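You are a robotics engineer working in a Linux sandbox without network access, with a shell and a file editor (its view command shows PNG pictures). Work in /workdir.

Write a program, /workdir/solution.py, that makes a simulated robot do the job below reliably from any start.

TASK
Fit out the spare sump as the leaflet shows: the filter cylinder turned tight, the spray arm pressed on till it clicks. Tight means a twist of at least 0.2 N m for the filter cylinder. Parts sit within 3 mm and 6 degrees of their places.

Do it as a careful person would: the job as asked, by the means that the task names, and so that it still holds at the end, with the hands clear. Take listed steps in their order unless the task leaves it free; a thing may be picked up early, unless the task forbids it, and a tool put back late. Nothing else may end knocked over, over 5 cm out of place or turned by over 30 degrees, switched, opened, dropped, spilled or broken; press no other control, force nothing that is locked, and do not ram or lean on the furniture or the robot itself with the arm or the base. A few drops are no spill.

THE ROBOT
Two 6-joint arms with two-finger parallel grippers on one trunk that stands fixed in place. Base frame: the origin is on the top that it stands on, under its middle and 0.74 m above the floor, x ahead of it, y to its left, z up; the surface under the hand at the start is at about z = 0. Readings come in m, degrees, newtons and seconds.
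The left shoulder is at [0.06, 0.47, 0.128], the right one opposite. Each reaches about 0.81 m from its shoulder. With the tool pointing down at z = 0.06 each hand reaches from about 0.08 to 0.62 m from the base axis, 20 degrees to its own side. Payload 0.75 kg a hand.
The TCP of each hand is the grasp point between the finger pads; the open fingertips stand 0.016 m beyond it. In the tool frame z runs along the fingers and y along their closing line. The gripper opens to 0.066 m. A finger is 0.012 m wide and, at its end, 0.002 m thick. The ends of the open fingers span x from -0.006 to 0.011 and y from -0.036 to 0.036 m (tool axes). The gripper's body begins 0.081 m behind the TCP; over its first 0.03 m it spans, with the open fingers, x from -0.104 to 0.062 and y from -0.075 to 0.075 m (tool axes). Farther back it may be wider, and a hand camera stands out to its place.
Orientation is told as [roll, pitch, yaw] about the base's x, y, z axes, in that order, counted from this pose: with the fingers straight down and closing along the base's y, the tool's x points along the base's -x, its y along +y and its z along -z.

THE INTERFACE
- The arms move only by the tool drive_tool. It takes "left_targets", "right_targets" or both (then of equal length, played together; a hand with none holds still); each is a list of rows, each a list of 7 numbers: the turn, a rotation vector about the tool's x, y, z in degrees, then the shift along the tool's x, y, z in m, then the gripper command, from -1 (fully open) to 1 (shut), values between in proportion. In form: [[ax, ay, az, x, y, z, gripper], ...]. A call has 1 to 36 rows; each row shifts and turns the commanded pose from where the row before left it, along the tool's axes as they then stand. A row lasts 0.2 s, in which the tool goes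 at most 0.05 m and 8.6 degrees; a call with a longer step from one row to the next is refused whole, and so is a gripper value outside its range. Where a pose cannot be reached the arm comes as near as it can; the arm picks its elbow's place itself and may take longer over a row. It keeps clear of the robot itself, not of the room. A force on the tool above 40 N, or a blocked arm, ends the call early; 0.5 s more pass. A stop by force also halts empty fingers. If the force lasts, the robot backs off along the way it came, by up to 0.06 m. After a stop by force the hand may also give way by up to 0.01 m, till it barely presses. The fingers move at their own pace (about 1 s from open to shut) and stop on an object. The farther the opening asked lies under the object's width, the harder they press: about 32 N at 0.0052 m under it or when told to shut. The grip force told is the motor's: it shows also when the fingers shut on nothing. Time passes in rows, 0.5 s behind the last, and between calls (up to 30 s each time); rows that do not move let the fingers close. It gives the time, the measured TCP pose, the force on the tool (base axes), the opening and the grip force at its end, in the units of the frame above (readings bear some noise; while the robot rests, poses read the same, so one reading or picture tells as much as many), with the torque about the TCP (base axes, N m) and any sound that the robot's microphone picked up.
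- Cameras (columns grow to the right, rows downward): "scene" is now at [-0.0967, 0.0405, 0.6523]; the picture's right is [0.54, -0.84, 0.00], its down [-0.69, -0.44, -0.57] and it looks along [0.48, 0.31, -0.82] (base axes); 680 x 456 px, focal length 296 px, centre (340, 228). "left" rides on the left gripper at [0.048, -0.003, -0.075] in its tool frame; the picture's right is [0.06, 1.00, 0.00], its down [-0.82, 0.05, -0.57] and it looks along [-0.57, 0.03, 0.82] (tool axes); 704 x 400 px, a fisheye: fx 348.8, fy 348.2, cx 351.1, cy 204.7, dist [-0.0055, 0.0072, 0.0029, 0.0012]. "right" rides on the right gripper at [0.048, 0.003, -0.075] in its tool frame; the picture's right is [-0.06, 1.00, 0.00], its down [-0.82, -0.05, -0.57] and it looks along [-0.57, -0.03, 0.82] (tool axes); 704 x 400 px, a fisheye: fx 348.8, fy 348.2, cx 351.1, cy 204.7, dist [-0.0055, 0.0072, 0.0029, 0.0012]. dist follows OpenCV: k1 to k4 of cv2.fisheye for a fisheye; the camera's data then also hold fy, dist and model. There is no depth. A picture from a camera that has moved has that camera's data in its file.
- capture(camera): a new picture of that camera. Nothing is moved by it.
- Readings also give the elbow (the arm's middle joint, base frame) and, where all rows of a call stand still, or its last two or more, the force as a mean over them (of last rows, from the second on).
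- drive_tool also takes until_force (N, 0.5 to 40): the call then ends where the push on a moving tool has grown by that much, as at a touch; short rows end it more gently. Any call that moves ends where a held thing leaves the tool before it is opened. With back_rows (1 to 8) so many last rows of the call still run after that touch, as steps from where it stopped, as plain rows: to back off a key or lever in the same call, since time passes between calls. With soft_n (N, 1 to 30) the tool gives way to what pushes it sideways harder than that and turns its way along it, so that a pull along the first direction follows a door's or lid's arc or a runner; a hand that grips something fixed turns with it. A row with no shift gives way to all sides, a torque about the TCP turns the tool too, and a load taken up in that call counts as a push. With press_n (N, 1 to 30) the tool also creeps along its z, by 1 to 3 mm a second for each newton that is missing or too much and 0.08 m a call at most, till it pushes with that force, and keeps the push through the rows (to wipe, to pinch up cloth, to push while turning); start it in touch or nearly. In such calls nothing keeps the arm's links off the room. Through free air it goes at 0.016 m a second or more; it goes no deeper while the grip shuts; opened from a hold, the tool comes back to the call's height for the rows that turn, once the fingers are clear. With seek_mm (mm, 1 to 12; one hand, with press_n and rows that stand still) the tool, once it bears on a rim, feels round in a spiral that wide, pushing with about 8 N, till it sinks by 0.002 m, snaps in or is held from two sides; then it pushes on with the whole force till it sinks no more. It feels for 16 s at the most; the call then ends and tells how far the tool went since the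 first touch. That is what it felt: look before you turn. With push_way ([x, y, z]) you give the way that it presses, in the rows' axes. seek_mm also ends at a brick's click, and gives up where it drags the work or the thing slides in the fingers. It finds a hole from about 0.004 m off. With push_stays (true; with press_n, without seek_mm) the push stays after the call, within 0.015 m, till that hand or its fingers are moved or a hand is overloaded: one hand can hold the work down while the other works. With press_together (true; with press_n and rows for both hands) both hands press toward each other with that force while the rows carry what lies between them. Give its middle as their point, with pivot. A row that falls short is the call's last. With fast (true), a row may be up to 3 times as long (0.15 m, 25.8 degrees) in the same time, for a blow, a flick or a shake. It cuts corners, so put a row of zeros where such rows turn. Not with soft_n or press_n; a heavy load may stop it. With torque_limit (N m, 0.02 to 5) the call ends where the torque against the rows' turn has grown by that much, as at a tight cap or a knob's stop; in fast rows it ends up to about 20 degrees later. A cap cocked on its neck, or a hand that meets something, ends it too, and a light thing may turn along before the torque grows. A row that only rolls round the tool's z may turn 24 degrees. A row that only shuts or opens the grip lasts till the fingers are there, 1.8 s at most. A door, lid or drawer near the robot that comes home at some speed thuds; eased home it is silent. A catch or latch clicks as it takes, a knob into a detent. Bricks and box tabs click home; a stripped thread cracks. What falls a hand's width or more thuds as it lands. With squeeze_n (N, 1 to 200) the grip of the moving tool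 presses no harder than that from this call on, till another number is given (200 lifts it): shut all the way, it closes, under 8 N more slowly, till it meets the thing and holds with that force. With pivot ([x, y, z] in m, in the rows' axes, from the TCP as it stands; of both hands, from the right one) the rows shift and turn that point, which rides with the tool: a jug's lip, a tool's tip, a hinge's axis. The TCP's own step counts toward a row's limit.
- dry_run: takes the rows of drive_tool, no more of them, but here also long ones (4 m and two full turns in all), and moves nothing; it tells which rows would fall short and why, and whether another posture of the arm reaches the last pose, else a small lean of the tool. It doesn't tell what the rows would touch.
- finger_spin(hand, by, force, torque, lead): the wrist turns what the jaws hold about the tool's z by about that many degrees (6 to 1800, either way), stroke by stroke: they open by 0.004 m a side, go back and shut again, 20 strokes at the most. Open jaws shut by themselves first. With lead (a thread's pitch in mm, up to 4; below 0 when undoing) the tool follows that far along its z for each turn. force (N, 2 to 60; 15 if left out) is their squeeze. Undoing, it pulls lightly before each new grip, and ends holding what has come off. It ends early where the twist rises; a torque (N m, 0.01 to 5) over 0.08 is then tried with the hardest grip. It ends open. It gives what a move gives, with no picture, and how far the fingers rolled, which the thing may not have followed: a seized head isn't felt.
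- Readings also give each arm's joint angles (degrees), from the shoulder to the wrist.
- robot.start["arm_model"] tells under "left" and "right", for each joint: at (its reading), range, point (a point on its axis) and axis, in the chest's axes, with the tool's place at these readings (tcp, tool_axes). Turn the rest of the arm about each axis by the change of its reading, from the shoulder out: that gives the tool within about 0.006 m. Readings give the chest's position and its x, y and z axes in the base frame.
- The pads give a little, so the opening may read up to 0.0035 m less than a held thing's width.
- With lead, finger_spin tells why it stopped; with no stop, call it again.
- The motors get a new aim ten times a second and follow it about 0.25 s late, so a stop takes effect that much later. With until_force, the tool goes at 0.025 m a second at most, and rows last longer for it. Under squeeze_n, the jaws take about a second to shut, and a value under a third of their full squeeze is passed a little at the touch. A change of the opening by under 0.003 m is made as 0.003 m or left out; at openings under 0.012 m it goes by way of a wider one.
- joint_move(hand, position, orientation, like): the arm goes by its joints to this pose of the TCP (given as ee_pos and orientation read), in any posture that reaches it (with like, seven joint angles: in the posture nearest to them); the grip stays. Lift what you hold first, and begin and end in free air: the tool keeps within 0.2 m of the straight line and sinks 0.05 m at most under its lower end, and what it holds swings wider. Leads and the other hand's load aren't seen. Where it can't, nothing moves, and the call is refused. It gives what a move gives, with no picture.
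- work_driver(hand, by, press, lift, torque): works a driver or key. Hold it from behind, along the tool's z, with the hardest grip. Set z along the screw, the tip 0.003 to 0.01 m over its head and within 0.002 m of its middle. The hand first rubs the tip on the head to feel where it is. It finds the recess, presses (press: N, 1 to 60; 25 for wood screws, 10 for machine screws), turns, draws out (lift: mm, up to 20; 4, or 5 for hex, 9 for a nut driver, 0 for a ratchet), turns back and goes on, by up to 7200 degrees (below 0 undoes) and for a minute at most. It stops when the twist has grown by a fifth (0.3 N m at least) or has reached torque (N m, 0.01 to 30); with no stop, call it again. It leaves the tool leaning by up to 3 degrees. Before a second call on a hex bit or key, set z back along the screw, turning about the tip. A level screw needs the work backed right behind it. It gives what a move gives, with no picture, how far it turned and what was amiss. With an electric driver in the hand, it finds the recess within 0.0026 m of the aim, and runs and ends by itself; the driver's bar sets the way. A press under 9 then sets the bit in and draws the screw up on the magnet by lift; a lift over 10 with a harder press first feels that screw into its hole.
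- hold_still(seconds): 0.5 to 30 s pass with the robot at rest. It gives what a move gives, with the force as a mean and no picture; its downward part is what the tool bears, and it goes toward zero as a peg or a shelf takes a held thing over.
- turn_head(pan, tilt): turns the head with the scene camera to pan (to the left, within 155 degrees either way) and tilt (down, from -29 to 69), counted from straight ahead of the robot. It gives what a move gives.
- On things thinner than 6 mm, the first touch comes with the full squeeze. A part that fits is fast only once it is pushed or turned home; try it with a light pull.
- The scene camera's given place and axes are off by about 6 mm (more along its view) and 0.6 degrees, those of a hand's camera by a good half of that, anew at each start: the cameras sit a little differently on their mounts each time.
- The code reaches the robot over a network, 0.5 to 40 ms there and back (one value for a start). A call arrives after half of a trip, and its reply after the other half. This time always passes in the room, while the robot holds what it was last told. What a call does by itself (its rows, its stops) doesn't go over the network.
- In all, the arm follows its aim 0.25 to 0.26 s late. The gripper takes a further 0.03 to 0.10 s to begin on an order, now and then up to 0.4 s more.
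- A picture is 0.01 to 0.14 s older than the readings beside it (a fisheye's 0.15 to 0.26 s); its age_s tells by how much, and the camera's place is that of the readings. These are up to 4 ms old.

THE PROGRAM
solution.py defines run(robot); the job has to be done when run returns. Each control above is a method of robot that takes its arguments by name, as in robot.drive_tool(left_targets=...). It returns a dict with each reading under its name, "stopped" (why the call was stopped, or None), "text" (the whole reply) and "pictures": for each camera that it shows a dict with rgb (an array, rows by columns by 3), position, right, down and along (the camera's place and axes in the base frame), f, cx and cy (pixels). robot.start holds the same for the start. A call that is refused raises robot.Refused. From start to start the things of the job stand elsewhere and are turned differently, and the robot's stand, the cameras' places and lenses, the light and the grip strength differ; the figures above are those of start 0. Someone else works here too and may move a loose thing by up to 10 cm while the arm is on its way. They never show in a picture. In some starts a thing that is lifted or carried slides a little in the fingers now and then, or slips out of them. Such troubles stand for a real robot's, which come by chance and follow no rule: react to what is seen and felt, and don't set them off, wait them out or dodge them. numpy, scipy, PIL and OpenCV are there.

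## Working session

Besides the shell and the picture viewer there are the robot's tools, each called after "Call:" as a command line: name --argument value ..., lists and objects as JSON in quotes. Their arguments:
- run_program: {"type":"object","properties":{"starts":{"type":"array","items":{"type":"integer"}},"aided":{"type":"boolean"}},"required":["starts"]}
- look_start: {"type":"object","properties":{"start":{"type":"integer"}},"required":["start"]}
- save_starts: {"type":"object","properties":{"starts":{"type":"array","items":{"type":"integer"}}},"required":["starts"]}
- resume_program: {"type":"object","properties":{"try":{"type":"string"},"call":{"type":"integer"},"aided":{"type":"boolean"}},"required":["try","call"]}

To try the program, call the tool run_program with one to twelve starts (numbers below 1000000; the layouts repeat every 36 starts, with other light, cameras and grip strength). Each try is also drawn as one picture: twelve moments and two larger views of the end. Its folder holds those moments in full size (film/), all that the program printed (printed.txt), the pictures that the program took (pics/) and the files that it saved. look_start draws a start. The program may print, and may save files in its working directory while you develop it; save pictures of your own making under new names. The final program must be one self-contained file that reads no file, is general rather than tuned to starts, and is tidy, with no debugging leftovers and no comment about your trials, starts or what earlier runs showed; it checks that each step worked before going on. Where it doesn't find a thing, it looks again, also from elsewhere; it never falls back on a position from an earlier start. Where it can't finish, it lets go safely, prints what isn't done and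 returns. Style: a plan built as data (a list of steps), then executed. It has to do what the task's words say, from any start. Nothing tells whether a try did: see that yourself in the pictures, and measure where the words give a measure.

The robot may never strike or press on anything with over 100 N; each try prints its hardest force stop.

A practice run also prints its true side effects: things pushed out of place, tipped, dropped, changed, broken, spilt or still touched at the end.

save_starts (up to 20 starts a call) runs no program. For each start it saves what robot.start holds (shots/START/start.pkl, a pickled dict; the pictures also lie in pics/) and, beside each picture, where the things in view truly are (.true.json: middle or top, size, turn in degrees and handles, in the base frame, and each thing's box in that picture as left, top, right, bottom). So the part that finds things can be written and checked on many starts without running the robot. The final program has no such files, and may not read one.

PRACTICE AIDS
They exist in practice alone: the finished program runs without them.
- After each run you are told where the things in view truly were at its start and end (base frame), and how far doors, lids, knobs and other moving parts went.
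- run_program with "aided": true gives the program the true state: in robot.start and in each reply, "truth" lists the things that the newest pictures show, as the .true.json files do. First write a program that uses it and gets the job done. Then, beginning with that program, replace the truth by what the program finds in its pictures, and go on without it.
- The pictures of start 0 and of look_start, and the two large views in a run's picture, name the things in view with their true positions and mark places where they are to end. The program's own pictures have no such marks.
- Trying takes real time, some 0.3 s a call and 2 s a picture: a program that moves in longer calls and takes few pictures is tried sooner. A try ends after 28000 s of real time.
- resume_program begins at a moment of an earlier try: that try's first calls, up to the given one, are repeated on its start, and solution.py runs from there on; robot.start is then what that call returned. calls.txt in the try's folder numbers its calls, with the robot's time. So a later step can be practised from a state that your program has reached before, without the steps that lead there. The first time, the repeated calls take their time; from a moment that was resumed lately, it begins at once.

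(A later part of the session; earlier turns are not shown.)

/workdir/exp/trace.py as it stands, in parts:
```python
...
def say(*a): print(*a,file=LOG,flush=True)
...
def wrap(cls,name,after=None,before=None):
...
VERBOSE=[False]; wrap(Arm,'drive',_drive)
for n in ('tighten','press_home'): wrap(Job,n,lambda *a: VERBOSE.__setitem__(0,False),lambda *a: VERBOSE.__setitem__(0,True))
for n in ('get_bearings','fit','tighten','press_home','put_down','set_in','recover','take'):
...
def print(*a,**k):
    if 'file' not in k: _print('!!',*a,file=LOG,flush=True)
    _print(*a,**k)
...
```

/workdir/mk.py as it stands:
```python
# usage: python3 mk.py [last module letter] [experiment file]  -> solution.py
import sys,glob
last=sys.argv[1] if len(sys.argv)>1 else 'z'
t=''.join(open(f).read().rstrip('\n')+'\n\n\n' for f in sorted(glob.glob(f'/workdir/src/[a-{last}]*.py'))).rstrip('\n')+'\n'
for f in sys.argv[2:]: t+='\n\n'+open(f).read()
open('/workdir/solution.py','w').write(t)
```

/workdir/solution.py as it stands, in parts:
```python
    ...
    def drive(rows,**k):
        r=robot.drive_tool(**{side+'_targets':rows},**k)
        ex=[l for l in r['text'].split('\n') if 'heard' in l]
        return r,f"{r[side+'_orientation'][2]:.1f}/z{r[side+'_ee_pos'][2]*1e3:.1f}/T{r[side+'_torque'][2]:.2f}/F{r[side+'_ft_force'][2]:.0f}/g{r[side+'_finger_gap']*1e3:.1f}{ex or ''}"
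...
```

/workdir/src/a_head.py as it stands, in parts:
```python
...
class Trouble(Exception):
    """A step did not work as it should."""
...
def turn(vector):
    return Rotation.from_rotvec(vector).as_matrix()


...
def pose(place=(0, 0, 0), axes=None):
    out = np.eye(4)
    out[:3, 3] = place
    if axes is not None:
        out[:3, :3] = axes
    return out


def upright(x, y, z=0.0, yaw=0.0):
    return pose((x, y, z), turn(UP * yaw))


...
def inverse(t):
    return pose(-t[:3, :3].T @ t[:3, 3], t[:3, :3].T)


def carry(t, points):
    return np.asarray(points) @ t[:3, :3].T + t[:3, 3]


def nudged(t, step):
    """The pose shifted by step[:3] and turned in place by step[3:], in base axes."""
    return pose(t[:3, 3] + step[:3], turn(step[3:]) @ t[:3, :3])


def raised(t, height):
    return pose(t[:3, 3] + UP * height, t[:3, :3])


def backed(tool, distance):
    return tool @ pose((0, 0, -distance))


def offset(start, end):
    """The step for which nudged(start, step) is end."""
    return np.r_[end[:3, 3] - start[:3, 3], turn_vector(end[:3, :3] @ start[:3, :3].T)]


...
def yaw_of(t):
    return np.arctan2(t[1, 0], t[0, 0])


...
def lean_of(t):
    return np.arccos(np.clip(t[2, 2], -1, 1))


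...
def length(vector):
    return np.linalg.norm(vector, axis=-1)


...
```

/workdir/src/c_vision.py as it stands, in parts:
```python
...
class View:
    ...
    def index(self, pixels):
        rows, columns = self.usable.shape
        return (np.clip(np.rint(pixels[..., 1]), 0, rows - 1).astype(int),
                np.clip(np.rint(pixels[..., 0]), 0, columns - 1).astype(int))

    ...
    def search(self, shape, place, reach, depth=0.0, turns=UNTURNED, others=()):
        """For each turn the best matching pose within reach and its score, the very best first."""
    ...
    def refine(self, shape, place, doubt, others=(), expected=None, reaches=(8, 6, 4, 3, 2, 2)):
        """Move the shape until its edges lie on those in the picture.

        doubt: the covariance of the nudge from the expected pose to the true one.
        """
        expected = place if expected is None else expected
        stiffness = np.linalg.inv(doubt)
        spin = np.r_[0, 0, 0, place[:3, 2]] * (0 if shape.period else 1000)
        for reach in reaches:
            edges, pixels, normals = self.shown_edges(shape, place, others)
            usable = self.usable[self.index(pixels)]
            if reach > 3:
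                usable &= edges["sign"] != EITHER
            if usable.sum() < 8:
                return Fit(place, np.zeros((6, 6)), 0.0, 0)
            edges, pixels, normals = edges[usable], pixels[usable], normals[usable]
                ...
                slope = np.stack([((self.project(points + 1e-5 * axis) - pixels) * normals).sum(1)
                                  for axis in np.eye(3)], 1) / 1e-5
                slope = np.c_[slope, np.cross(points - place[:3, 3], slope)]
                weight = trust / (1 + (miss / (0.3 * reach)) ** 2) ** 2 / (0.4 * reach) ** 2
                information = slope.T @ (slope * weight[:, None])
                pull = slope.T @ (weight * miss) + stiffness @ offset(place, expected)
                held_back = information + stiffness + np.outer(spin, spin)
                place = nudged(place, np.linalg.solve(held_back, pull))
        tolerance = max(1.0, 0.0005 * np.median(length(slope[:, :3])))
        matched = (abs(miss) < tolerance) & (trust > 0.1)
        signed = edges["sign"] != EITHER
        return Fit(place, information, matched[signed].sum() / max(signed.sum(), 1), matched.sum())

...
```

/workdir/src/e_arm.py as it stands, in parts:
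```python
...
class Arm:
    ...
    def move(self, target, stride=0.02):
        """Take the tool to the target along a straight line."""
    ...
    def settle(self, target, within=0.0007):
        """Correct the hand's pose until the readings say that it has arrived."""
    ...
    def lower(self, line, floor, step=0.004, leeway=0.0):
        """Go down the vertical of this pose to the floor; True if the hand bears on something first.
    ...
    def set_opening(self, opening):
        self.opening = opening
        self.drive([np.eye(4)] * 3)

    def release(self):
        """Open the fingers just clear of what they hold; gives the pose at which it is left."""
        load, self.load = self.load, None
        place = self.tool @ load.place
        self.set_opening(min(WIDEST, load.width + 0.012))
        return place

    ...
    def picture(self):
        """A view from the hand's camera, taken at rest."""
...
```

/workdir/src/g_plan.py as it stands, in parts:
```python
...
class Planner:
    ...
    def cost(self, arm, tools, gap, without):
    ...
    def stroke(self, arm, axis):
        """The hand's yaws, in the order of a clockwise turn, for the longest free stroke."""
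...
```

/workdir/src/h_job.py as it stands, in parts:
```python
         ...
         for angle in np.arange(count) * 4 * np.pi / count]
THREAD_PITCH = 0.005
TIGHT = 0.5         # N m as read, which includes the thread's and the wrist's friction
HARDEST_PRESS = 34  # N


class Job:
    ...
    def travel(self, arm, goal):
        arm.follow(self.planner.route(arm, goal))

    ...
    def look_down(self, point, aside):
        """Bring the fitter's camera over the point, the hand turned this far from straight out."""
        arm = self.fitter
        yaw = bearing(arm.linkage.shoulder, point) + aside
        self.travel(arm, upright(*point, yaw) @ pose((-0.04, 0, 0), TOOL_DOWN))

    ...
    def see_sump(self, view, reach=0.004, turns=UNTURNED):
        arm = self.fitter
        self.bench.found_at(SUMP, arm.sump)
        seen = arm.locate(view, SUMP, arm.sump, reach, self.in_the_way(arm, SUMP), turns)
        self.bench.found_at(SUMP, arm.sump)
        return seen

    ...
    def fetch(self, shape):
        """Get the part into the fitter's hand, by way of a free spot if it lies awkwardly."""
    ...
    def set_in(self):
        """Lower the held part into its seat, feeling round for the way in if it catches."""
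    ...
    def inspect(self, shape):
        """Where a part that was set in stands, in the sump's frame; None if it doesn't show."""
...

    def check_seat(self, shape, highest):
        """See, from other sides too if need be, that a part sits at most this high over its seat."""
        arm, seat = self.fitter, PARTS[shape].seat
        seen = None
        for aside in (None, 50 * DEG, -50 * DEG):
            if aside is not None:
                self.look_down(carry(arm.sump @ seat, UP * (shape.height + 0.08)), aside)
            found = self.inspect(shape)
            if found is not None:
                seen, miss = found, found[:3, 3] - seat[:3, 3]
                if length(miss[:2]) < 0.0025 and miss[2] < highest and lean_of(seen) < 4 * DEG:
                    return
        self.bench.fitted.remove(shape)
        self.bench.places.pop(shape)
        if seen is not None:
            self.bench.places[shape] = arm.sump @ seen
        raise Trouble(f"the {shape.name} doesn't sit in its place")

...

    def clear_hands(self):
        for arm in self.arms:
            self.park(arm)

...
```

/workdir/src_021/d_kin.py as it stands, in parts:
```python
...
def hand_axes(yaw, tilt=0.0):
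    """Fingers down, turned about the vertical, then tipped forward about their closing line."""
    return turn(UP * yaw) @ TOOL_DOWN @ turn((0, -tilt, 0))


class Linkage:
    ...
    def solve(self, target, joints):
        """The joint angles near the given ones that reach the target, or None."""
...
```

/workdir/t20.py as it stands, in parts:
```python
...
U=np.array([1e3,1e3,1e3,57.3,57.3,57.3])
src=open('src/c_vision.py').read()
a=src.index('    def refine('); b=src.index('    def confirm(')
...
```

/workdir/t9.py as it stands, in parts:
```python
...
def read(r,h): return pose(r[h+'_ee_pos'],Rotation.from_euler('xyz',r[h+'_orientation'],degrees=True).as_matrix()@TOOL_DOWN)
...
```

```bash
cd /workdir && grep -l crack runs/*/log.txt; for d in runs/02[012]_start*; do grep -B1 -A1 "snap" $d/log.txt | grep drive | sed -E 's/.*drive 1 \[[^]]* ([0-9.]+) *\] .* F \[[^]]* +([-0-9.]+) *\] \[.*/\1:\2/' | tr '\n' ' '; echo -n " | "; done; echo; grep -A12 "slipped" runs/022_start28/log.txt | grep -E "SURVEY|d[0-9]+ " | cut -c1-260;  grep -B1 -A14 "slipped" runs/020_start4/log.txt | grep -E "left the|SURVEY|d[0-9]+ " | cut -c1-260; grep -h "load slide" runs/02[012]*/log.txt | awk '{gsub(/[\[\]]/," "); if ($3!="None" && ($3*$3+$4*$4+$5*$5>4 || $7*$7>9)) print}' | head -20;  grep -c "load slide None" runs/022*/log.txt | tr '\n' ' '
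```

```text
 |  |  |     #361 drive 3 [312.5 -16.1 170.9] z[1.3 2.1] yaw-74.5 F [-2.4 -2.4 25.7] [-0.37  0.13  0.02]     #362 drive 3 [312.2 -16.6 169.9] z[1.3 2.2] yaw-74.5 F [-3.  -2.6 27.2] [-0.39  0.14 -0.03]  |  |     #432 drive 3 [316.4 -22.7 170.8] z[0.9 1.5] yaw-105.1 F [-0.6 -4.2 21.2] [-0.38  0.19  0.02]     #433 drive 3 [316.3 -23.2 169.8] z[0.9 1.4] yaw-105.1 F [-0.7 -4.4 21.3] [-0.41  0.17  0.03]  |     #317 drive 3 [318.2 278.4 170.3] z[ 0.6 -0.5] yaw-105.2 F [-2.8  3.6 17.9] [ 0.12  0.15 -0.02]     #318 drive 3 [317.7 278.4 169.6] z[ 0.7 -0.5] yaw-105.2 F [-3.5  4.4 21.6] [ 0.18  0.2  -0.04]  |     #283 drive 3 [317.4 -75.3 170.1] z[0.8 1.2] yaw104.8 F [-1.4 -2.9 18.1] [-0.16  0.12  0.04]     #284 drive 3 [317.2 -75.6 169.3] z[0.9 1.2] yaw104.8 F [-0.8 -3.2 19.8] [-0.2   0.12 -0.01]  |     #359 drive 3 [327.8 281.9 170.6] z[ 0.9 -0.9] yaw-74.9 F [-5.9  3.3 26.5] [ 0.18  0.13 -0.04]     #360 drive 3 [327.4 282.1 169.8] z[ 1.  -0.9] yaw-74.9 F [-8.1  4.9 31.9] [ 0.14  0.22 -0.13]  |     #347 drive 3 [336.2 -26.1 170.4] z[1.  1.1] yaw-90.0 F [-1.2 -1.6 19.7] [-0.31  0.06 -0.01]     #348 drive 3 [336.1 -26.4 169.6] z[1.  1.1] yaw-90.0 F [-0.5 -2.2 20.6] [-0.35  0.08 -0.03]  |     #290 drive 3 [326.3 -77.4 170.5] z[1.4 1.3] yaw104.3 F [ 1.4 -1.8 23.2] [-0.11  0.04 -0.03]     #291 drive 3 [326.1 -78.1 169.6] z[1.4 1.2] yaw104.3 F [-0.2 -2.1 24.7] [-0.19  0.1   0.02]  |  |     #347 drive 3 [320.3 -27.8 170.2] z[0.7 1.6] yaw-60.8 F [-3.5 -3.5 25.5] [-0.43  0.04 -0.02]     #348 drive 3 [320.1 -28.6 169.5] z[0.7 1.4] yaw-60.8 F [ -7.5 -11.   23.4] [-0.31 -0.01 -0.09]  |     #391 drive 3 [311.5 -20.5 170.2] z[0.5 0.6] yaw-59.7 F [-2.2 -3.  17.3] [-0.31  0.07 -0.05]     #392 drive 3 [311.1 -20.6 169.1] z[0.5 0.6] yaw-59.6 F [-1.4 -3.2 19.2] [-0.36  0.1  -0.09]  |     #342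 drive 3 [315.1 -74.  170.6] z[0.9 1.1] yaw-105.4 F [-3.3 -5.6 22.4] [-0.42  0.19 -0.02]     #343 drive 3 [315.2 -74.5 169.5] z[1.  1.1] yaw-105.4 F [-2.2 -4.8 26.3] [-0.44  0.25 -0.01]  |     #288 drive 3 [323.2 274.5 170.7] z[ 0.4 -0.3] yaw-105.9 F [-3.  2. 17.] [ 0.09  0.15 -0.04]     #289 drive 3 [323.1 274.7 169.7] z[ 0.4 -0.3] yaw-105.8 F [-5.9  2.8 20.5] [ 0.16  0.19 -0.05]  |     #406 drive 3 [314.4 -17.1 170.4] z[0.9 1.7] yaw-29.5 F [-2.  -2.9 27.7] [-0.14  0.16 -0.11]     #407 drive 3 [314.3 -17.5 169.7] z[1.  1.7] yaw-29.5 F [-1.  -2.2 29.4] [-0.14  0.18 -0.09]  |     #359 drive 3 [325.7 -26.6 170.8] z[1. 2.] yaw-106.0 F [-2.1 -1.4 25.2] [-0.43  0.11  0.03]     #360 drive 3 [325.3 -26.8 169.8] z[1. 2.] yaw-105.9 F [-1.9 -2.8 27.1] [-0.45  0.12  0.03]  |     #397 drive 3 [329.  -24.7 171.3] z[2.3 3.4] yaw-75.8 F [-3.4 -4.5 30.6] [-0.44  0.05 -0.05]     #398 drive 3 [328.8 -25.4 170.7] z[2.4 3.4] yaw-75.8 F [-3.4 -4.9 31.7] [-0.47  0.09 -0.03]  |     #419 drive 3 [314.9 -18.5 171.4] z[1.8 2.9] yaw-104.4 F [-2.9 -3.7 22. ] [-0.38  0.19 -0.03]     #420 drive 3 [315.  -18.9 170.4] z[1.8 2.9] yaw-104.4 F [-4.1 -7.  23.3] [-0.41  0.2   0.04]  |     #358 drive 3 [308.7 -14.7 170.4] z[1.1 1.9] yaw15.6 F [ 1.3  2.1 18.1] [0.   0.12 0.03]     #359 drive 3 [308.6 -15.1 169.6] z[1.1 1.9] yaw15.6 F [-0.1  1.3 18.5] [-0.05  0.16  0.04]  |     #434 drive 3 [312.4  73.2 171.1] z[ 1. -1.] yaw-105.6 F [-0.5  3.9 20.3] [ 0.09  0.17 -0.03]     #435 drive 3 [312.3  73.9 170.4] z[ 1.3 -1.3] yaw-105.5 F [ 1.1  2.6 23.7] [0.08 0.16 0.07]  | 
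 #215 SURVEY [('leaf', 513, -56, 0), ('leaf', 412, -593, 0), ('leaf', 510, 623, -2), ('sump', 318, -59, -89), ('scre', 318, -59, -89), ('cyli', 318, -99, -165), ('arm', 257, -192, 162), ('bask', 359, -327, -9), ('ring', 236, -327, 0)]
    d37 #218 r basket 0.98 n120 [ 1.1 -1.1  0.6 -0.2 -0.   3.4]  T([0.361, -0.336, 0.028], -17.0, 0)
    d38 #221 r basket 0.98 n115 [0.2 0.2 0.3 0.  0.  0.3]  T([0.361, -0.336, 0.028], -17.0, 0)
 #339 SURVEY [('leaf', 412, -589, 0), ('leaf', 513, -56, 0), ('leaf', 510, 623, -2), ('sump', 318, -59, -89), ('scre', 318, -59, -89), ('cyli', 318, -99, -165), ('bask', 318, -99, 89), ('ring', 317, -19, -164), ('arm', 252, -200, 8)]
    d63 #342 pray arm 0.92 n106 [-0.8 -0.4 -0.5 -0.1  0.1 -0.4]  T([0.254, -0.21, 0.013], -172.0, 0)
    d64 #345 pray arm 0.91 n106 [ 0.3  0.1 -0.3 -0.1  0.1  0.1]  T([0.254, -0.21, 0.013], -172.0, 0)
  #298 stopped in row 7 (right hand): the held thing left the tool; the commanded pose is now the measured one ['heard: thud']
 #303 SURVEY [('leaf', 519, 632, 0), ('leaf', 510, -37, -2), ('leaf', 420, -600, 0), ('sump', 314, -59, -89), ('scre', 314, -59, -89), ('cyli', 314, -99, -89), ('bask', 314, -99, 90), ('ring', 313, -19, 46), ('arm', 316, -276, 5)]
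    d65 #307 pray arm 1.00 n135 [ 0.9  0.9 -0.5  0.  -0.   0.5]  T([0.317, -0.283, 0.013], 5.0, 0)
    d66 #310 pray arm 0.92 n121 [-0.2  0.1 -0.8 -0.1 -0.   0. ]  T([0.317, -0.283, 0.013], 5.0, 0)
    d67 #313 pray arm 0.90 n113 [-0.   0.1 -0.8 -0.1  0.   0.1]  T([0.317, -0.283, 0.013], 5.0, 0)
    load slide  -1.8  0.2 -0.9 -0.1 -2.2 -0.2  gap 0.0576
    load slide   1.1  0.  -1.9 -0.  -0.4  0.   gap 0.057
    load slide   0.9 -0.4 -1.8  0.2 -0.3  0.3  gap 0.0576
    load slide  -2.2  0.   3.2 -0.   0.6 -0.   gap 0.0357
    load slide   0.8 -0.2  2.3  0.1  0.3  0.   gap 0.0558
    load slide   0.4 -0.1  4.2  0.1  0.3 -0.2  gap 0.0109
    load slide   2.1 -0.  -2.6  0.1  0.1  0.2  gap 0.0573
    load slide   0.4 -0.2 11.8  0.1 -0.8 -0.   gap 0.056
    load slide   0.6 -0.   4.4 -0.   0.5  0.1  gap 0.0107
    load slide  -1.3 -1.8 -0.9  1.7  1.6 -2.9  gap 0.0454
    load slide  -1.1 -0.6 -3.1  0.9  2.6 -0.8  gap 0.0454
    load slide  -0.3 -1.1  2.5  0.8 -1.2 -2.2  gap 0.0454
    load slide  -0.8  0.   3.  -0.  -3.9 -0.1  gap 0.0445
    load slide   1.9 -0.   4.2  0.1  3.  -0.2  gap 0.0107
runs/022_start10/log.txt:0 runs/022_start12/log.txt:0 runs/022_start14/log.txt:0 runs/022_start16/log.txt:0 runs/022_start17/log.txt:0 runs/022_start26/log.txt:0 runs/022_start28/log.txt:0 runs/022_start30/log.txt:0 runs/022_start32/log.txt:0 runs/022_start33/log.txt:0 runs/022_start35/log.txt:0 runs/022_start8/log.txt:0 
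```

```bash
cd /workdir && python3 - <<'E'
def sub(f,a,b,n=1):
    s=open(f).read(); assert s.count(a)>=1,(f,a); open(f,'w').write(s.replace(a,b,n))
sub('src/c_vision.py','''        stiffness = np.linalg.inv(doubt)
        spin =''','''        belief = np.linalg.inv(doubt)
        stiffness = belief / 4    # slack while the edges are being paired, taken up at the end
        spin =''')
sub('src/c_vision.py','''        tolerance = max(1.0,''','''        pull = (information + stiffness) @ offset(expected, place)
        place = nudged(expected, np.linalg.solve(information + belief, pull))
        tolerance = max(1.0,''')
s=open('src/h_job.py').read()
a=s.index('    def check_seat(self'); b=s.index('    def clear_hands(')
s=s[:a]+'''    def sits(self, shape, highest):
        """Whether a part is seen in its seat, at most this much too high; and where it was seen."""
        arm, seat = self.fitter, PARTS[shape].seat
        seen = None
        for aside in (None, 50 * DEG, -50 * DEG):
            if aside is not None:
                self.look_down(carry(arm.sump @ seat, UP * (shape.height + 0.08)), aside)
            found = self.inspect(shape)
            if found is not None:
                seen, miss = arm.sump @ found, found[:3, 3] - seat[:3, 3]
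                if length(miss[:2]) < 0.0025 and miss[2] < highest and lean_of(found) < 4 * DEG:
                    return True, seen
        return False, seen

    def fit(self, shape):
        """Fetch a part, set it in, let go and see that it sits."""
        arm, part = self.fitter, PARTS[shape]
        if shape not in self.bench.fitted:
            self.fetch(shape)
            arm.heard_click = False
            self.set_in()
            yaw = yaw_of(inverse(arm.sump) @ arm.release())
            self.bench.places[shape] = arm.sump @ part.seat @ upright(0, 0, 0, yaw)
            self.bench.fitted.append(shape)
            arm.move(backed(arm.tool, 0.065), 0.008)
        arm.opening = WIDEST
        sits, seen = self.sits(shape, part.play)
        if not sits:
            self.bench.fitted.remove(shape)
            self.bench.places.pop(shape)
            if seen is not None:
                self.bench.places[shape] = seen
            raise Trouble(f"the {shape.name} doesn't sit in its place")

    def twist(self, most):
        """Grip the cylinder and turn it clockwise; gives the turn after which it stops, or None."""
        arm = self.fitter
        arm.set_opening(SHUT)
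        if abs(arm.gap - PARTS[CYLINDER].grips[0].width) > 0.004:
            raise Trouble("the fingers didn't close on the filter cylinder")
        start = arm.tool
        notch = pose((0, 0, THREAD_PITCH * NOTCH / (2 * np.pi)), turn(UP * NOTCH))
        arm.drive([pose((0, 0, 0.002))] + [notch] * int(most / NOTCH), torque_limit=0.25)
        for _ in range(20 if arm.reply["stopped"] else 0):
            if arm.torque[2] < TIGHT:
                arm.drive([notch])
        turned = length(offset(start, arm.tool)[3:]) if arm.torque[2] >= TIGHT else None
        arm.drive([inverse(notch)] * (turned is not None))
        arm.set_opening(WIDEST)
        return turned

    def tighten(self):
        """Turn the cylinder, stroke by stroke, until even a fresh grip can't turn it further."""
        arm = self.fitter
        above_bore = upright(BORE_X, 0, TURNING_HEIGHT)
        yaws = self.planner.stroke(arm, arm.sump @ above_bore)
        grip = above_bore @ pose(axes=hand_axes(yaws[0])) @ pose((-0.001, 0, 0))
        arm.opening = WIDEST
        self.travel(arm, raised(arm.sump @ grip, 0.04))
        seen = self.see_sump(arm.picture())
        tool = (arm.sump if seen is None else seen) @ grip
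        arm.move(raised(tool, 0.015), 0.008)
        arm.settle(raised(tool, 0.015), 0.0012)
        for _ in range(8):
            arm.move(tool, 0.005 if arm.tool[2, 3] > tool[2, 3] + 0.01 else 0.02)
            arm.settle(tool, 0.0012)
            turned = self.twist((len(yaws) - 1) * 15 * DEG)
            if turned is not None and turned < 8 * DEG:
                arm.move(raised(arm.tool, 0.06), 0.008)
                if self.sits(CYLINDER, 0.001)[0]:
                    return
                raise Trouble("the filter cylinder stops before it is down")
        raise Trouble("the filter cylinder doesn't get tight")

    def press_home(self):
        """Press on the spray arm's hub with shut fingers until it clicks."""
        arm = self.fitter
        top = self.bench.places[SPRAY_ARM] @ pose((0, 0, 0.026))
        tools = [top @ pose(axes=hand_axes(yaw)) @ pose((-0.0035, 0, -0.016)) for yaw in ALL_ROUND]
        tool = min(tools, key=lambda tool: self.planner.cost(arm, [tool], SHUT, SPRAY_ARM)
                   + 0.1 * length(offset(arm.tool, tool)[3:]))
        arm.opening = SHUT
        self.travel(arm, raised(tool, 0.03))
        arm.settle(raised(tool, 0.008))
        arm.lower(tool, tool[2, 3] - 0.015, 0.003)
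        for _ in range(25):
            if not arm.heard_click and length(arm.force) < HARDEST_PRESS:
                arm.move(raised(arm.tool, -0.002), 0.001)
        arm.move(raised(arm.tool, 0.05), 0.008)
        arm.set_opening(WIDEST)
        if not arm.heard_click:
            raise Trouble("no click was heard")
        if not self.sits(SPRAY_ARM, 0.002)[0]:
            raise Trouble("the spray arm doesn't sit in its place")

'''+s[b:]
s=s.replace('''THREAD_PITCH = 0.005
TIGHT = 0.5         # N m as read, which includes the thread's and the wrist's friction
HARDEST_PRESS = 34  # N
''','''THREAD_PITCH = 0.006
NOTCH = 1.5 * DEG
TURNING_HEIGHT = 0.098    # of the TCP, so that the thread can't draw the fingertips onto the screen
TIGHT = 0.5               # N m as read, which includes the thread's and the wrist's friction
HARDEST_PRESS = 37        # N
''')
open('src/h_job.py','w').write(s)
t=open('exp/trace.py').read()
t=t.replace("for n in ('tighten','press_home'): wrap(Job,n,lambda *a: VERBOSE","wrap(Job,'twist',lambda r,c,j,m: say('  TWIST',None if r is None else round(r/DEG),'of',round(m/DEG),'z',round(j.fitter.tool[2,3]*1e3,1)))\nfor n in ('twist','press_home'): wrap(Job,n,lambda *a: VERBOSE")
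open('exp/trace.py','w').write(t)
E
cat > sm.py <<'E'
# summary of runs: python3 sm.py 025
import sys,glob,re
for d in sorted(glob.glob(f'runs/{sys.argv[1]}*'),key=lambda d:int(d.split('start')[1])):
    try: L=open(d+'/log.txt').read().split('\n')
    except OSError: continue
    out=[]; n=0
    for i,l in enumerate(L):
        if 'INSPECT' in l:
            m=re.search(r'INSPECT (.*?) (\[.*?\]|None)',l); v=m.group(2)
            out.append(m.group(1).split()[-1][:3]+(':None' if v=='None' else ':%.1f'%float(v.strip('[]').split()[2])))
        elif 'TWIST' in l: out.append('tw'+l.split()[1])
        elif l.startswith('!! Trouble'): out.append('<'+l.split(': ',1)[1][4:-1]+'>')
        elif 'SPOT' in l: out.append('relay')
        elif 'snap' in l:
            m=re.search(r'F \[(.*?)\]',L[i-1]); out.append('snap%s'%(m and m.group(1).split()[2]))
        elif 'crack' in l or 'Traceback' in l or 'Not done' in l: out.append(l[:40])
        elif ' lower ' in l and 'True' in l and 'foot' in l and i+1<len(L):
            if not any('open' in x for x in L[i+1:i+3]): out.append('peck')
    print(d.split('start')[1].rjust(4),' '.join(out))
E
python3 mk.py z exp/trace.py; python3 -m py_compile solution.py; python3 sm.py 022
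```

```text
   8 scr:73.7 scr:73.6 relay cyl:26.2 cyl:25.0 relay bas:56.8 relay rin:117.2 arm:128.2 snap20.3 arm:127.0
  10 scr:73.1 cyl:26.4 cyl:24.4 bas:56.0 rin:117.0 arm:127.8 snap23.2 arm:126.8
  12 scr:74.1 <filter cylinder isn't where it was> <filter cylinder isn't where it was> <filter cylinder isn't where it was> <filter cylinder is nowhere to be seen> <filter cylinder is nowhere to be seen> <filter cylinder is nowhere to be seen> <filter cylinder is nowhere to be seen> !! Not done: set the filter cylinder int
  14 relay scr:72.7 cyl:26.2 cyl:24.9 bas:56.3 rin:117.0 arm:128.1 snap25.5 arm:127.0
  16 relay peck scr:None scr:74.3 cyl:26.4 cyl:23.5 <strainer basket isn't where it was> bas:55.1 rin:116.9 arm:128.1 snap17.3 arm:126.9
  17 relay scr:74.2 cyl:26.3 cyl:23.4 bas:55.3 rin:116.8 arm:128.1 snap22.4 arm:126.8
  26 scr:73.3 cyl:26.3 cyl:25.2 <strainer basket isn't where it was> bas:56.3 rin:117.3 arm:128.0 snap17. arm:126.9
  28 relay scr:72.6 cyl:26.6 cyl:24.4 <strainer basket slipped out of the fingers> bas:56.1 rin:123.3 rin:116.7 <spray arm slipped out of the fingers> arm:128.0 snap27.7 arm:127.0
  30 relay scr:75.5 scr:72.8 cyl:26.0 cyl:22.9 relay bas:55.0 rin:116.8 arm:127.9 snap25.2 arm:126.9
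  32 relay scr:73.7 cyl:26.0 cyl:24.3 relay bas:56.4 rin:116.5 arm:128.1 snap30.6 arm:127.1
  33 <flat filter screen isn't where it was> relay <flat filter screen is never where it is expected> peck scr:71.9 peck peck cyl:26.2 cyl:26.2 cyl:26.5 cyl:25.4 bas:58.2 bas:58.1 bas:57.6 rin:117.1 arm:128.1 snap22. arm:126.9
  35 relay scr:72.3 cyl:26.5 cyl:23.2 bas:55.1 rin:116.5 arm:128.4 snap18.1 arm:126.9
```

Call:
run_program --starts '[33,12,14,8,5,7,13,15]' --aided true

```text
start 33: the program ran to its end; ended at 516 s after 342 calls; force stops 0; side effects: none; picture: runs/025_start33/film.png
truly, at the start (base frame, m): flat filter screen middle [0.297, 0.179, 0.011], turned 92.0 degrees; bearing ring middle [0.183, -0.191, 0.006], turned 92.0 degrees; strainer basket middle [0.454, -0.313, 0.028], turned 157.0 degrees; short spray arm middle [0.36, -0.223, 0.013], turned -1.0 degrees; filter cylinder middle [0.117, -0.179, 0.034], turned -93.0 degrees; thumb nut middle [0.26, -0.551, 0.124], turned -90.0 degrees; chrome cover middle [0.385, 0.41, 0.011], turned 90.0 degrees; pump housing middle [0.246, -0.605, 0.111], turned -90.0 degrees; chrome cover middle [0.465, 0.407, 0.011], turned 90.0 degrees; scrap tray middle [0.26, -0.437, 0.013], turned -92.0 degrees; chrome cover middle [0.305, 0.407, 0.011], turned 90.0 degrees; thumb nut middle [0.26, -0.659, 0.124], turned -90.0 degrees; blue handwheel middle [0.406, 0.322, 0.008], turned -90.0 degrees; green handwheel middle [0.32, 0.322, 0.008], turned -56.0 degrees; red handwheel middle [0.492, 0.322, 0.008], turned -73.0 degrees; stem cap middle [0.24, 0.565, 0.008], turned 90.0 degrees
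truly, at the end (base frame, m): flat filter screen middle [0.319, -0.065, 0.083], turned -90.0 degrees; strainer basket middle [0.319, -0.105, 0.083], turned -91.0 degrees; short spray arm middle [0.32, -0.025, 0.141], turned -90.0 degrees; filter cylinder middle [0.32, -0.105, 0.058], turned -16.0 degrees; thumb nut middle [0.26, -0.551, 0.124], turned -90.0 degrees; pump housing middle [0.246, -0.605, 0.111], turned -90.0 degrees; thumb nut middle [0.26, -0.659, 0.124], turned -90.0 degrees; new impeller middle [0.26, -0.605, 0.099], turned -90.0 degrees; stem cap middle [0.24, 0.565, 0.008], turned 90.0 degrees; scrap tray middle [0.26, -0.437, 0.013], turned -92.0 degrees; chrome cover middle [0.305, 0.407, 0.011], turned 90.0 degrees; leaflet middle [0.514, -0.605, 0.133], turned -90.0 degrees; chrome cover middle [0.385, 0.41, 0.011], turned 90.0 degrees; scaled impeller middle [0.245, -0.75, 0.012], turned -70.0 degrees; green handwheel middle [0.32, 0.322, 0.008], turned -56.0 degrees; chrome cover middle [0.465, 0.407, 0.011], turned 90.0 degrees
The sump is fitted out.

start 12: the program ran to its end; ended at 492 s after 335 calls; force stops 0; side effects: none; picture: runs/025_start12/film.png
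truly, at the start (base frame, m): flat filter screen middle [0.355, 0.44, 0.011], turned 124.0 degrees; bearing ring middle [0.293, -0.001, 0.006], turned -13.0 degrees; strainer basket middle [0.381, -0.041, 0.028], turned -79.0 degrees; short spray arm middle [0.333, 0.072, 0.013], turned -179.0 degrees; filter cylinder middle [0.568, 0.004, 0.034], turned 12.0 degrees; thumb nut middle [0.26, -0.359, 0.124], turned -90.0 degrees; pump housing middle [0.246, -0.305, 0.111], turned -90.0 degrees; thumb nut middle [0.26, -0.251, 0.124], turned -90.0 degrees; scaled impeller middle [0.245, -0.45, 0.012], turned -70.0 degrees; leaflet middle [0.602, 0.359, 0.133], turned -90.0 degrees; leaflet middle [0.514, -0.305, 0.133], turned -90.0 degrees
truly, at the end (base frame, m): flat filter screen middle [0.32, 0.235, 0.083], turned -90.0 degrees; strainer basket middle [0.319, 0.195, 0.083], turned 88.0 degrees; short spray arm middle [0.32, 0.275, 0.141], turned 90.0 degrees; filter cylinder middle [0.32, 0.195, 0.058], turned -137.0 degrees; thumb nut middle [0.26, -0.359, 0.124], turned -90.0 degrees; scaled impeller middle [0.245, -0.45, 0.012], turned -70.0 degrees; pump housing middle [0.246, -0.305, 0.111], turned -90.0 degrees; green handwheel middle [0.32, 0.622, 0.008], turned -56.0 degrees; thumb nut middle [0.26, -0.251, 0.124], turned -90.0 degrees; chrome cover middle [0.305, 0.707, 0.011], turned 90.0 degrees; blue handwheel middle [0.406, 0.622, 0.008], turned -90.0 degrees; chrome cover middle [0.385, 0.71, 0.011], turned 90.0 degrees; red handwheel middle [0.492, 0.622, 0.008], turned -73.0 degrees; chrome cover middle [0.465, 0.707, 0.011], turned 90.0 degrees; leaflet middle [0.514, -0.305, 0.133], turned -90.0 degrees; leaflet middle [0.602, 0.359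, 0.133], turned -90.0 degrees
The sump is fitted out.

start 14: the program ran to its end; ended at 719 s after 474 calls; force stops 1, the hardest at 44 N; side effects: none; picture: runs/025_start14/film.png
truly, at the start (base frame, m): flat filter screen middle [0.287, 0.153, 0.011], turned -22.0 degrees; bearing ring middle [0.622, -0.327, 0.006], turned 128.0 degrees; strainer basket middle [0.327, -0.318, 0.028], turned -48.0 degrees; short spray arm middle [0.197, -0.22, 0.013], turned 172.0 degrees; filter cylinder middle [0.423, -0.202, 0.034], turned 96.0 degrees; chrome cover middle [0.305, 0.407, 0.011], turned 90.0 degrees; chrome cover middle [0.385, 0.41, 0.011], turned 90.0 degrees; stem cap middle [0.24, 0.565, 0.008], turned 90.0 degrees; thumb nut middle [0.26, -0.551, 0.124], turned -90.0 degrees; green handwheel middle [0.32, 0.322, 0.008], turned -56.0 degrees; chrome cover middle [0.465, 0.407, 0.011], turned 90.0 degrees; blue handwheel middle [0.406, 0.322, 0.008], turned -90.0 degrees; scrap tray middle [0.26, -0.437, 0.013], turned -92.0 degrees; pump housing middle [0.246, -0.605, 0.111], turned -90.0 degrees; red handwheel middle [0.492, 0.322, 0.008], turned -73.0 degrees; thumb nut middle [0.26, -0.659, 0.124], turned -90.0 degrees
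truly, at the end (base frame, m): flat filter screen middle [0.319, -0.065, 0.083], turned -90.0 degrees; strainer basket middle [0.321, -0.105, 0.083], turned -90.0 degrees; short spray arm middle [0.32, -0.025, 0.141], turned -90.0 degrees; filter cylinder middle [0.32, -0.105, 0.058], turned 51.0 degrees; thumb nut middle [0.26, -0.551, 0.124], turned -90.0 degrees; pump housing middle [0.246, -0.605, 0.111], turned -90.0 degrees; thumb nut middle [0.26, -0.659, 0.124], turned -90.0 degrees; new impeller middle [0.26, -0.605, 0.099], turned -90.0 degrees; stem cap middle [0.24, 0.565, 0.008], turned 90.0 degrees; scrap tray middle [0.26, -0.437, 0.013], turned -92.0 degrees; chrome cover middle [0.305, 0.407, 0.011], turned 90.0 degrees; leaflet middle [0.514, -0.605, 0.133], turned -90.0 degrees; chrome cover middle [0.385, 0.41, 0.011], turned 90.0 degrees; scaled impeller middle [0.245, -0.75, 0.012], turned -70.0 degrees; green handwheel middle [0.32, 0.322, 0.008], turned -56.0 degrees; chrome cover middle [0.465, 0.407, 0.011], turned 90.0 degrees
Trouble as I try to lay the flat filter screen into the sump: something is in the right hand's way.
Trouble as I try to lay the flat filter screen into the sump: the right arm was stopped (stopped in row 2 (right hand): the arm was blocked; the commanded pose is now the measured one).
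Trouble as I try to put the bearing ring over the spindle: the right arm was stopped (stopped in row 4 (right hand): the force on the tool passed its limit at 44 N (the readings are from after the stop); the commanded pose is now the measured one).
The sump is fitted out.

start 8: the program ran to its end; ended at 741 s after 472 calls; force stops 0; side effects: none; picture: runs/025_start8/film.png
truly, at the start (base frame, m): flat filter screen middle [0.169, 0.237, 0.011], turned 34.0 degrees; bearing ring middle [0.467, -0.236, 0.006], turned 26.0 degrees; strainer basket middle [0.207, -0.211, 0.028], turned -44.0 degrees; short spray arm middle [0.177, -0.083, 0.013], turned -3.0 degrees; filter cylinder middle [0.368, -0.175, 0.034], turned -168.0 degrees; chrome cover middle [0.305, 0.507, 0.011], turned 90.0 degrees; green handwheel middle [0.32, 0.422, 0.008], turned -56.0 degrees; chrome cover middle [0.385, 0.51, 0.011], turned 90.0 degrees; thumb nut middle [0.26, -0.451, 0.124], turned -90.0 degrees; blue handwheel middle [0.406, 0.422, 0.008], turned -90.0 degrees; scrap tray middle [0.26, -0.337, 0.013], turned -92.0 degrees; chrome cover middle [0.465, 0.507, 0.011], turned 90.0 degrees; red handwheel middle [0.492, 0.422, 0.008], turned -73.0 degrees; stem cap middle [0.24, 0.665, 0.008], turned 90.0 degrees; pump housing middle [0.246, -0.505, 0.111], turned -90.0 degrees; thumb nut middle [0.26, -0.559, 0.124], turned -90.0 degrees
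truly, at the end (base frame, m): flat filter screen middle [0.32, 0.035, 0.083], turned -90.0 degrees; strainer basket middle [0.319, -0.004, 0.083], turned 91.0 degrees; short spray arm middle [0.32, 0.075, 0.141], turned -91.0 degrees; filter cylinder middle [0.32, -0.005, 0.058], turned -43.0 degrees; thumb nut middle [0.26, -0.559, 0.124], turned -90.0 degrees; thumb nut middle [0.26, -0.451, 0.124], turned -90.0 degrees; pump housing middle [0.246, -0.505, 0.111], turned -90.0 degrees; new impeller middle [0.26, -0.505, 0.099], turned -90.0 degrees; chrome cover middle [0.305, 0.507, 0.011], turned 90.0 degrees; scaled impeller middle [0.245, -0.65, 0.012], turned -70.0 degrees; stem cap middle [0.24, 0.665, 0.008], turned 90.0 degrees; chrome cover middle [0.385, 0.51, 0.011], turned 90.0 degrees; green handwheel middle [0.32, 0.422, 0.008], turned -56.0 degrees; leaflet middle [0.514, -0.505, 0.133], turned -90.0 degrees; scrap tray middle [0.26, -0.337, 0.013], turned -92.0 degrees; blue handwheel middle [0.406, 0.422, 0.008], turned -90.0 degrees
Trouble as I try to set the filter cylinder into the bore: the filter cylinder isn't where it was.
The sump is fitted out.

start 5: the program ran to its end; ended at 437 s after 297 calls; force stops 0; side effects: none; picture: runs/025_start5/film.png
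truly, at the start (base frame, m): flat filter screen middle [0.262, 0.464, 0.011], turned -84.0 degrees; bearing ring middle [0.197, -0.03, 0.006], turned -52.0 degrees; strainer basket middle [0.343, -0.022, 0.028], turned 90.0 degrees; short spray arm middle [0.36, 0.077, 0.013], turned -1.0 degrees; filter cylinder middle [0.458, -0.034, 0.034], turned 24.0 degrees; thumb nut middle [0.26, -0.359, 0.124], turned -90.0 degrees; pump housing middle [0.246, -0.305, 0.111], turned -90.0 degrees; thumb nut middle [0.26, -0.251, 0.124], turned -90.0 degrees; scaled impeller middle [0.245, -0.45, 0.012], turned -70.0 degrees; leaflet middle [0.514, -0.305, 0.133], turned -90.0 degrees; leaflet middle [0.611, 0.23, 0.133], turned -90.0 degrees
truly, at the end (base frame, m): flat filter screen middle [0.32, 0.235, 0.083], turned -90.0 degrees; strainer basket middle [0.32, 0.194, 0.083], turned -91.0 degrees; short spray arm middle [0.32, 0.275, 0.141], turned -91.0 degrees; filter cylinder middle [0.32, 0.195, 0.058], turned -38.0 degrees; thumb nut middle [0.26, -0.359, 0.124], turned -90.0 degrees; scaled impeller middle [0.245, -0.45, 0.012], turned -70.0 degrees; pump housing middle [0.246, -0.305, 0.111], turned -90.0 degrees; green handwheel middle [0.32, 0.622, 0.008], turned -56.0 degrees; blue handwheel middle [0.406, 0.622, 0.008], turned -90.0 degrees; chrome cover middle [0.305, 0.707, 0.011], turned 90.0 degrees; thumb nut middle [0.26, -0.251, 0.124], turned -90.0 degrees; chrome cover middle [0.385, 0.71, 0.011], turned 90.0 degrees; red handwheel middle [0.492, 0.622, 0.008], turned -73.0 degrees; chrome cover middle [0.465, 0.707, 0.011], turned 90.0 degrees; leaflet middle [0.514, -0.305, 0.133], turned -90.0 degrees; stem cap middle [0.24, 0.865, 0.008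], turned 90.0 degrees
The sump is fitted out.

start 7: the program ran to its end; ended at 487 s after 320 calls; force stops 0; side effects: none; picture: runs/025_start7/film.png
truly, at the start (base frame, m): flat filter screen middle [0.349, 0.429, 0.011], turned 158.0 degrees; bearing ring middle [0.425, -0.003, 0.006], turned -114.0 degrees; strainer basket middle [0.151, -0.009, 0.028], turned -154.0 degrees; short spray arm middle [0.313, 0.076, 0.013], turned 2.0 degrees; filter cylinder middle [0.334, -0.019, 0.034], turned -95.0 degrees; thumb nut middle [0.26, -0.251, 0.124], turned -90.0 degrees; scrap tray middle [0.26, -0.137, 0.013], turned -92.0 degrees; pump housing middle [0.246, -0.305, 0.111], turned -90.0 degrees; leaflet middle [0.611, 0.253, 0.133], turned -89.0 degrees; thumb nut middle [0.26, -0.359, 0.124], turned -90.0 degrees; leaflet middle [0.514, -0.305, 0.133], turned -90.0 degrees
truly, at the end (base frame, m): flat filter screen middle [0.32, 0.235, 0.083], turned -90.0 degrees; strainer basket middle [0.32, 0.194, 0.083], turned 90.0 degrees; short spray arm middle [0.32, 0.275, 0.141], turned -90.0 degrees; filter cylinder middle [0.32, 0.195, 0.058], turned -79.0 degrees; thumb nut middle [0.26, -0.359, 0.124], turned -90.0 degrees; scaled impeller middle [0.245, -0.45, 0.012], turned -70.0 degrees; pump housing middle [0.246, -0.305, 0.111], turned -90.0 degrees; green handwheel middle [0.32, 0.622, 0.008], turned -56.0 degrees; thumb nut middle [0.26, -0.251, 0.124], turned -90.0 degrees; chrome cover middle [0.305, 0.707, 0.011], turned 90.0 degrees; blue handwheel middle [0.406, 0.622, 0.008], turned -90.0 degrees; chrome cover middle [0.385, 0.71, 0.011], turned 90.0 degrees; red handwheel middle [0.492, 0.622, 0.008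], turned -73.0 degrees; chrome cover middle [0.465, 0.707, 0.011], turned 90.0 degrees; leaflet middle [0.514, -0.305, 0.133], turned -90.0 degrees; stem cap middle [0.24, 0.865, 0.008], turned 90.0 degrees
Trouble as I try to set the filter cylinder into the bore: the filter cylinder isn't where it was.
The sump is fitted out.

start 13: the program ran to its end; ended at 543 s after 404 calls; force stops 0; side effects: none; picture: runs/025_start13/film.png
truly, at the start (base frame, m): flat filter screen middle [0.307, 0.179, 0.011], turned 91.0 degrees; bearing ring middle [0.166, -0.354, 0.006], turned -135.0 degrees; strainer basket middle [0.357, -0.332, 0.028], turned -105.0 degrees; short spray arm middle [0.297, -0.228, 0.013], turned -9.0 degrees; filter cylinder middle [0.494, -0.329, 0.034], turned 84.0 degrees; chrome cover middle [0.305, 0.407, 0.011], turned 90.0 degrees; thumb nut middle [0.26, -0.551, 0.124], turned -90.0 degrees; chrome cover middle [0.385, 0.41, 0.011], turned 90.0 degrees; stem cap middle [0.24, 0.565, 0.008], turned 90.0 degrees; green handwheel middle [0.32, 0.322, 0.008], turned -56.0 degrees; chrome cover middle [0.465, 0.407, 0.011], turned 90.0 degrees; blue handwheel middle [0.406, 0.322, 0.008], turned -90.0 degrees; scrap tray middle [0.26, -0.437, 0.013], turned -92.0 degrees; pump housing middle [0.246, -0.605, 0.111], turned -90.0 degrees; red handwheel middle [0.492, 0.322, 0.008], turned -73.0 degrees; thumb nut middle [0.26, -0.659, 0.124], turned -90.0 degrees
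truly, at the end (base frame, m): flat filter screen middle [0.319, -0.065, 0.083], turned -90.0 degrees; strainer basket middle [0.32, -0.106, 0.083], turned -90.0 degrees; short spray arm middle [0.32, -0.025, 0.141], turned 91.0 degrees; filter cylinder middle [0.32, -0.105, 0.058], turned 88.0 degrees; thumb nut middle [0.26, -0.551, 0.124], turned -90.0 degrees; pump housing middle [0.246, -0.605, 0.111], turned -90.0 degrees; thumb nut middle [0.26, -0.659, 0.124], turned -90.0 degrees; new impeller middle [0.26, -0.605, 0.099], turned -90.0 degrees; stem cap middle [0.24, 0.565, 0.008], turned 90.0 degrees; scrap tray middle [0.26, -0.437, 0.013], turned -92.0 degrees; chrome cover middle [0.305, 0.407, 0.011], turned 90.0 degrees; leaflet middle [0.514, -0.605, 0.133], turned -90.0 degrees; chrome cover middle [0.385, 0.41, 0.011], turned 90.0 degrees; scaled impeller middle [0.245, -0.75, 0.012], turned -70.0 degrees; green handwheel middle [0.32, 0.322, 0.008], turned -56.0 degrees; chrome cover middle [0.465, 0.407, 0.011], turned 90.0 degrees
The sump is fitted out.

start 15: the program ran to its end; ended at 500 s after 345 calls; force stops 0; side effects: none; picture: runs/025_start15/film.png
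truly, at the start (base frame, m): flat filter screen middle [0.398, 0.466, 0.011], turned -88.0 degrees; bearing ring middle [0.211, -0.012, 0.006], turned -131.0 degrees; strainer basket middle [0.367, -0.056, 0.028], turned -99.0 degrees; short spray arm middle [0.358, 0.081, 0.013], turned 2.0 degrees; filter cylinder middle [0.493, -0.031, 0.034], turned 75.0 degrees; thumb nut middle [0.26, -0.251, 0.124], turned -90.0 degrees; scrap tray middle [0.26, -0.137, 0.013], turned -92.0 degrees; leaflet middle [0.616, 0.235, 0.133], turned -90.0 degrees; pump housing middle [0.246, -0.305, 0.111], turned -90.0 degrees; thumb nut middle [0.26, -0.359, 0.124], turned -90.0 degrees; leaflet middle [0.514, -0.305, 0.133], turned -90.0 degrees; green handwheel middle [0.32, 0.622, 0.008], turned -56.0 degrees; blue handwheel middle [0.406, 0.622, 0.008], turned -90.0 degrees
truly, at the end (base frame, m): flat filter screen middle [0.32, 0.235, 0.083], turned -91.0 degrees; strainer basket middle [0.32, 0.196, 0.083], turned 88.0 degrees; short spray arm middle [0.32, 0.275, 0.141], turned -91.0 degrees; filter cylinder middle [0.32, 0.195, 0.058], turned -180.0 degrees; thumb nut middle [0.26, -0.359, 0.124], turned -90.0 degrees; scaled impeller middle [0.245, -0.45, 0.012], turned -70.0 degrees; pump housing middle [0.246, -0.305, 0.111], turned -90.0 degrees; green handwheel middle [0.32, 0.622, 0.008], turned -56.0 degrees; thumb nut middle [0.26, -0.251, 0.124], turned -90.0 degrees; chrome cover middle [0.305, 0.707, 0.011], turned 90.0 degrees; blue handwheel middle [0.406, 0.622, 0.008], turned -90.0 degrees; chrome cover middle [0.385, 0.71, 0.011], turned 90.0 degrees; red handwheel middle [0.492, 0.622, 0.008], turned -73.0 degrees; chrome cover middle [0.465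, 0.707, 0.011], turned 90.0 degrees; leaflet middle [0.514, -0.305, 0.133], turned -90.0 degrees; stem cap middle [0.24, 0.865, 0.008], turned 90.0 degrees
Trouble as I try to lay the flat filter screen into the sump: the flat filter screen isn't where it was.
The sump is fitted out.
```

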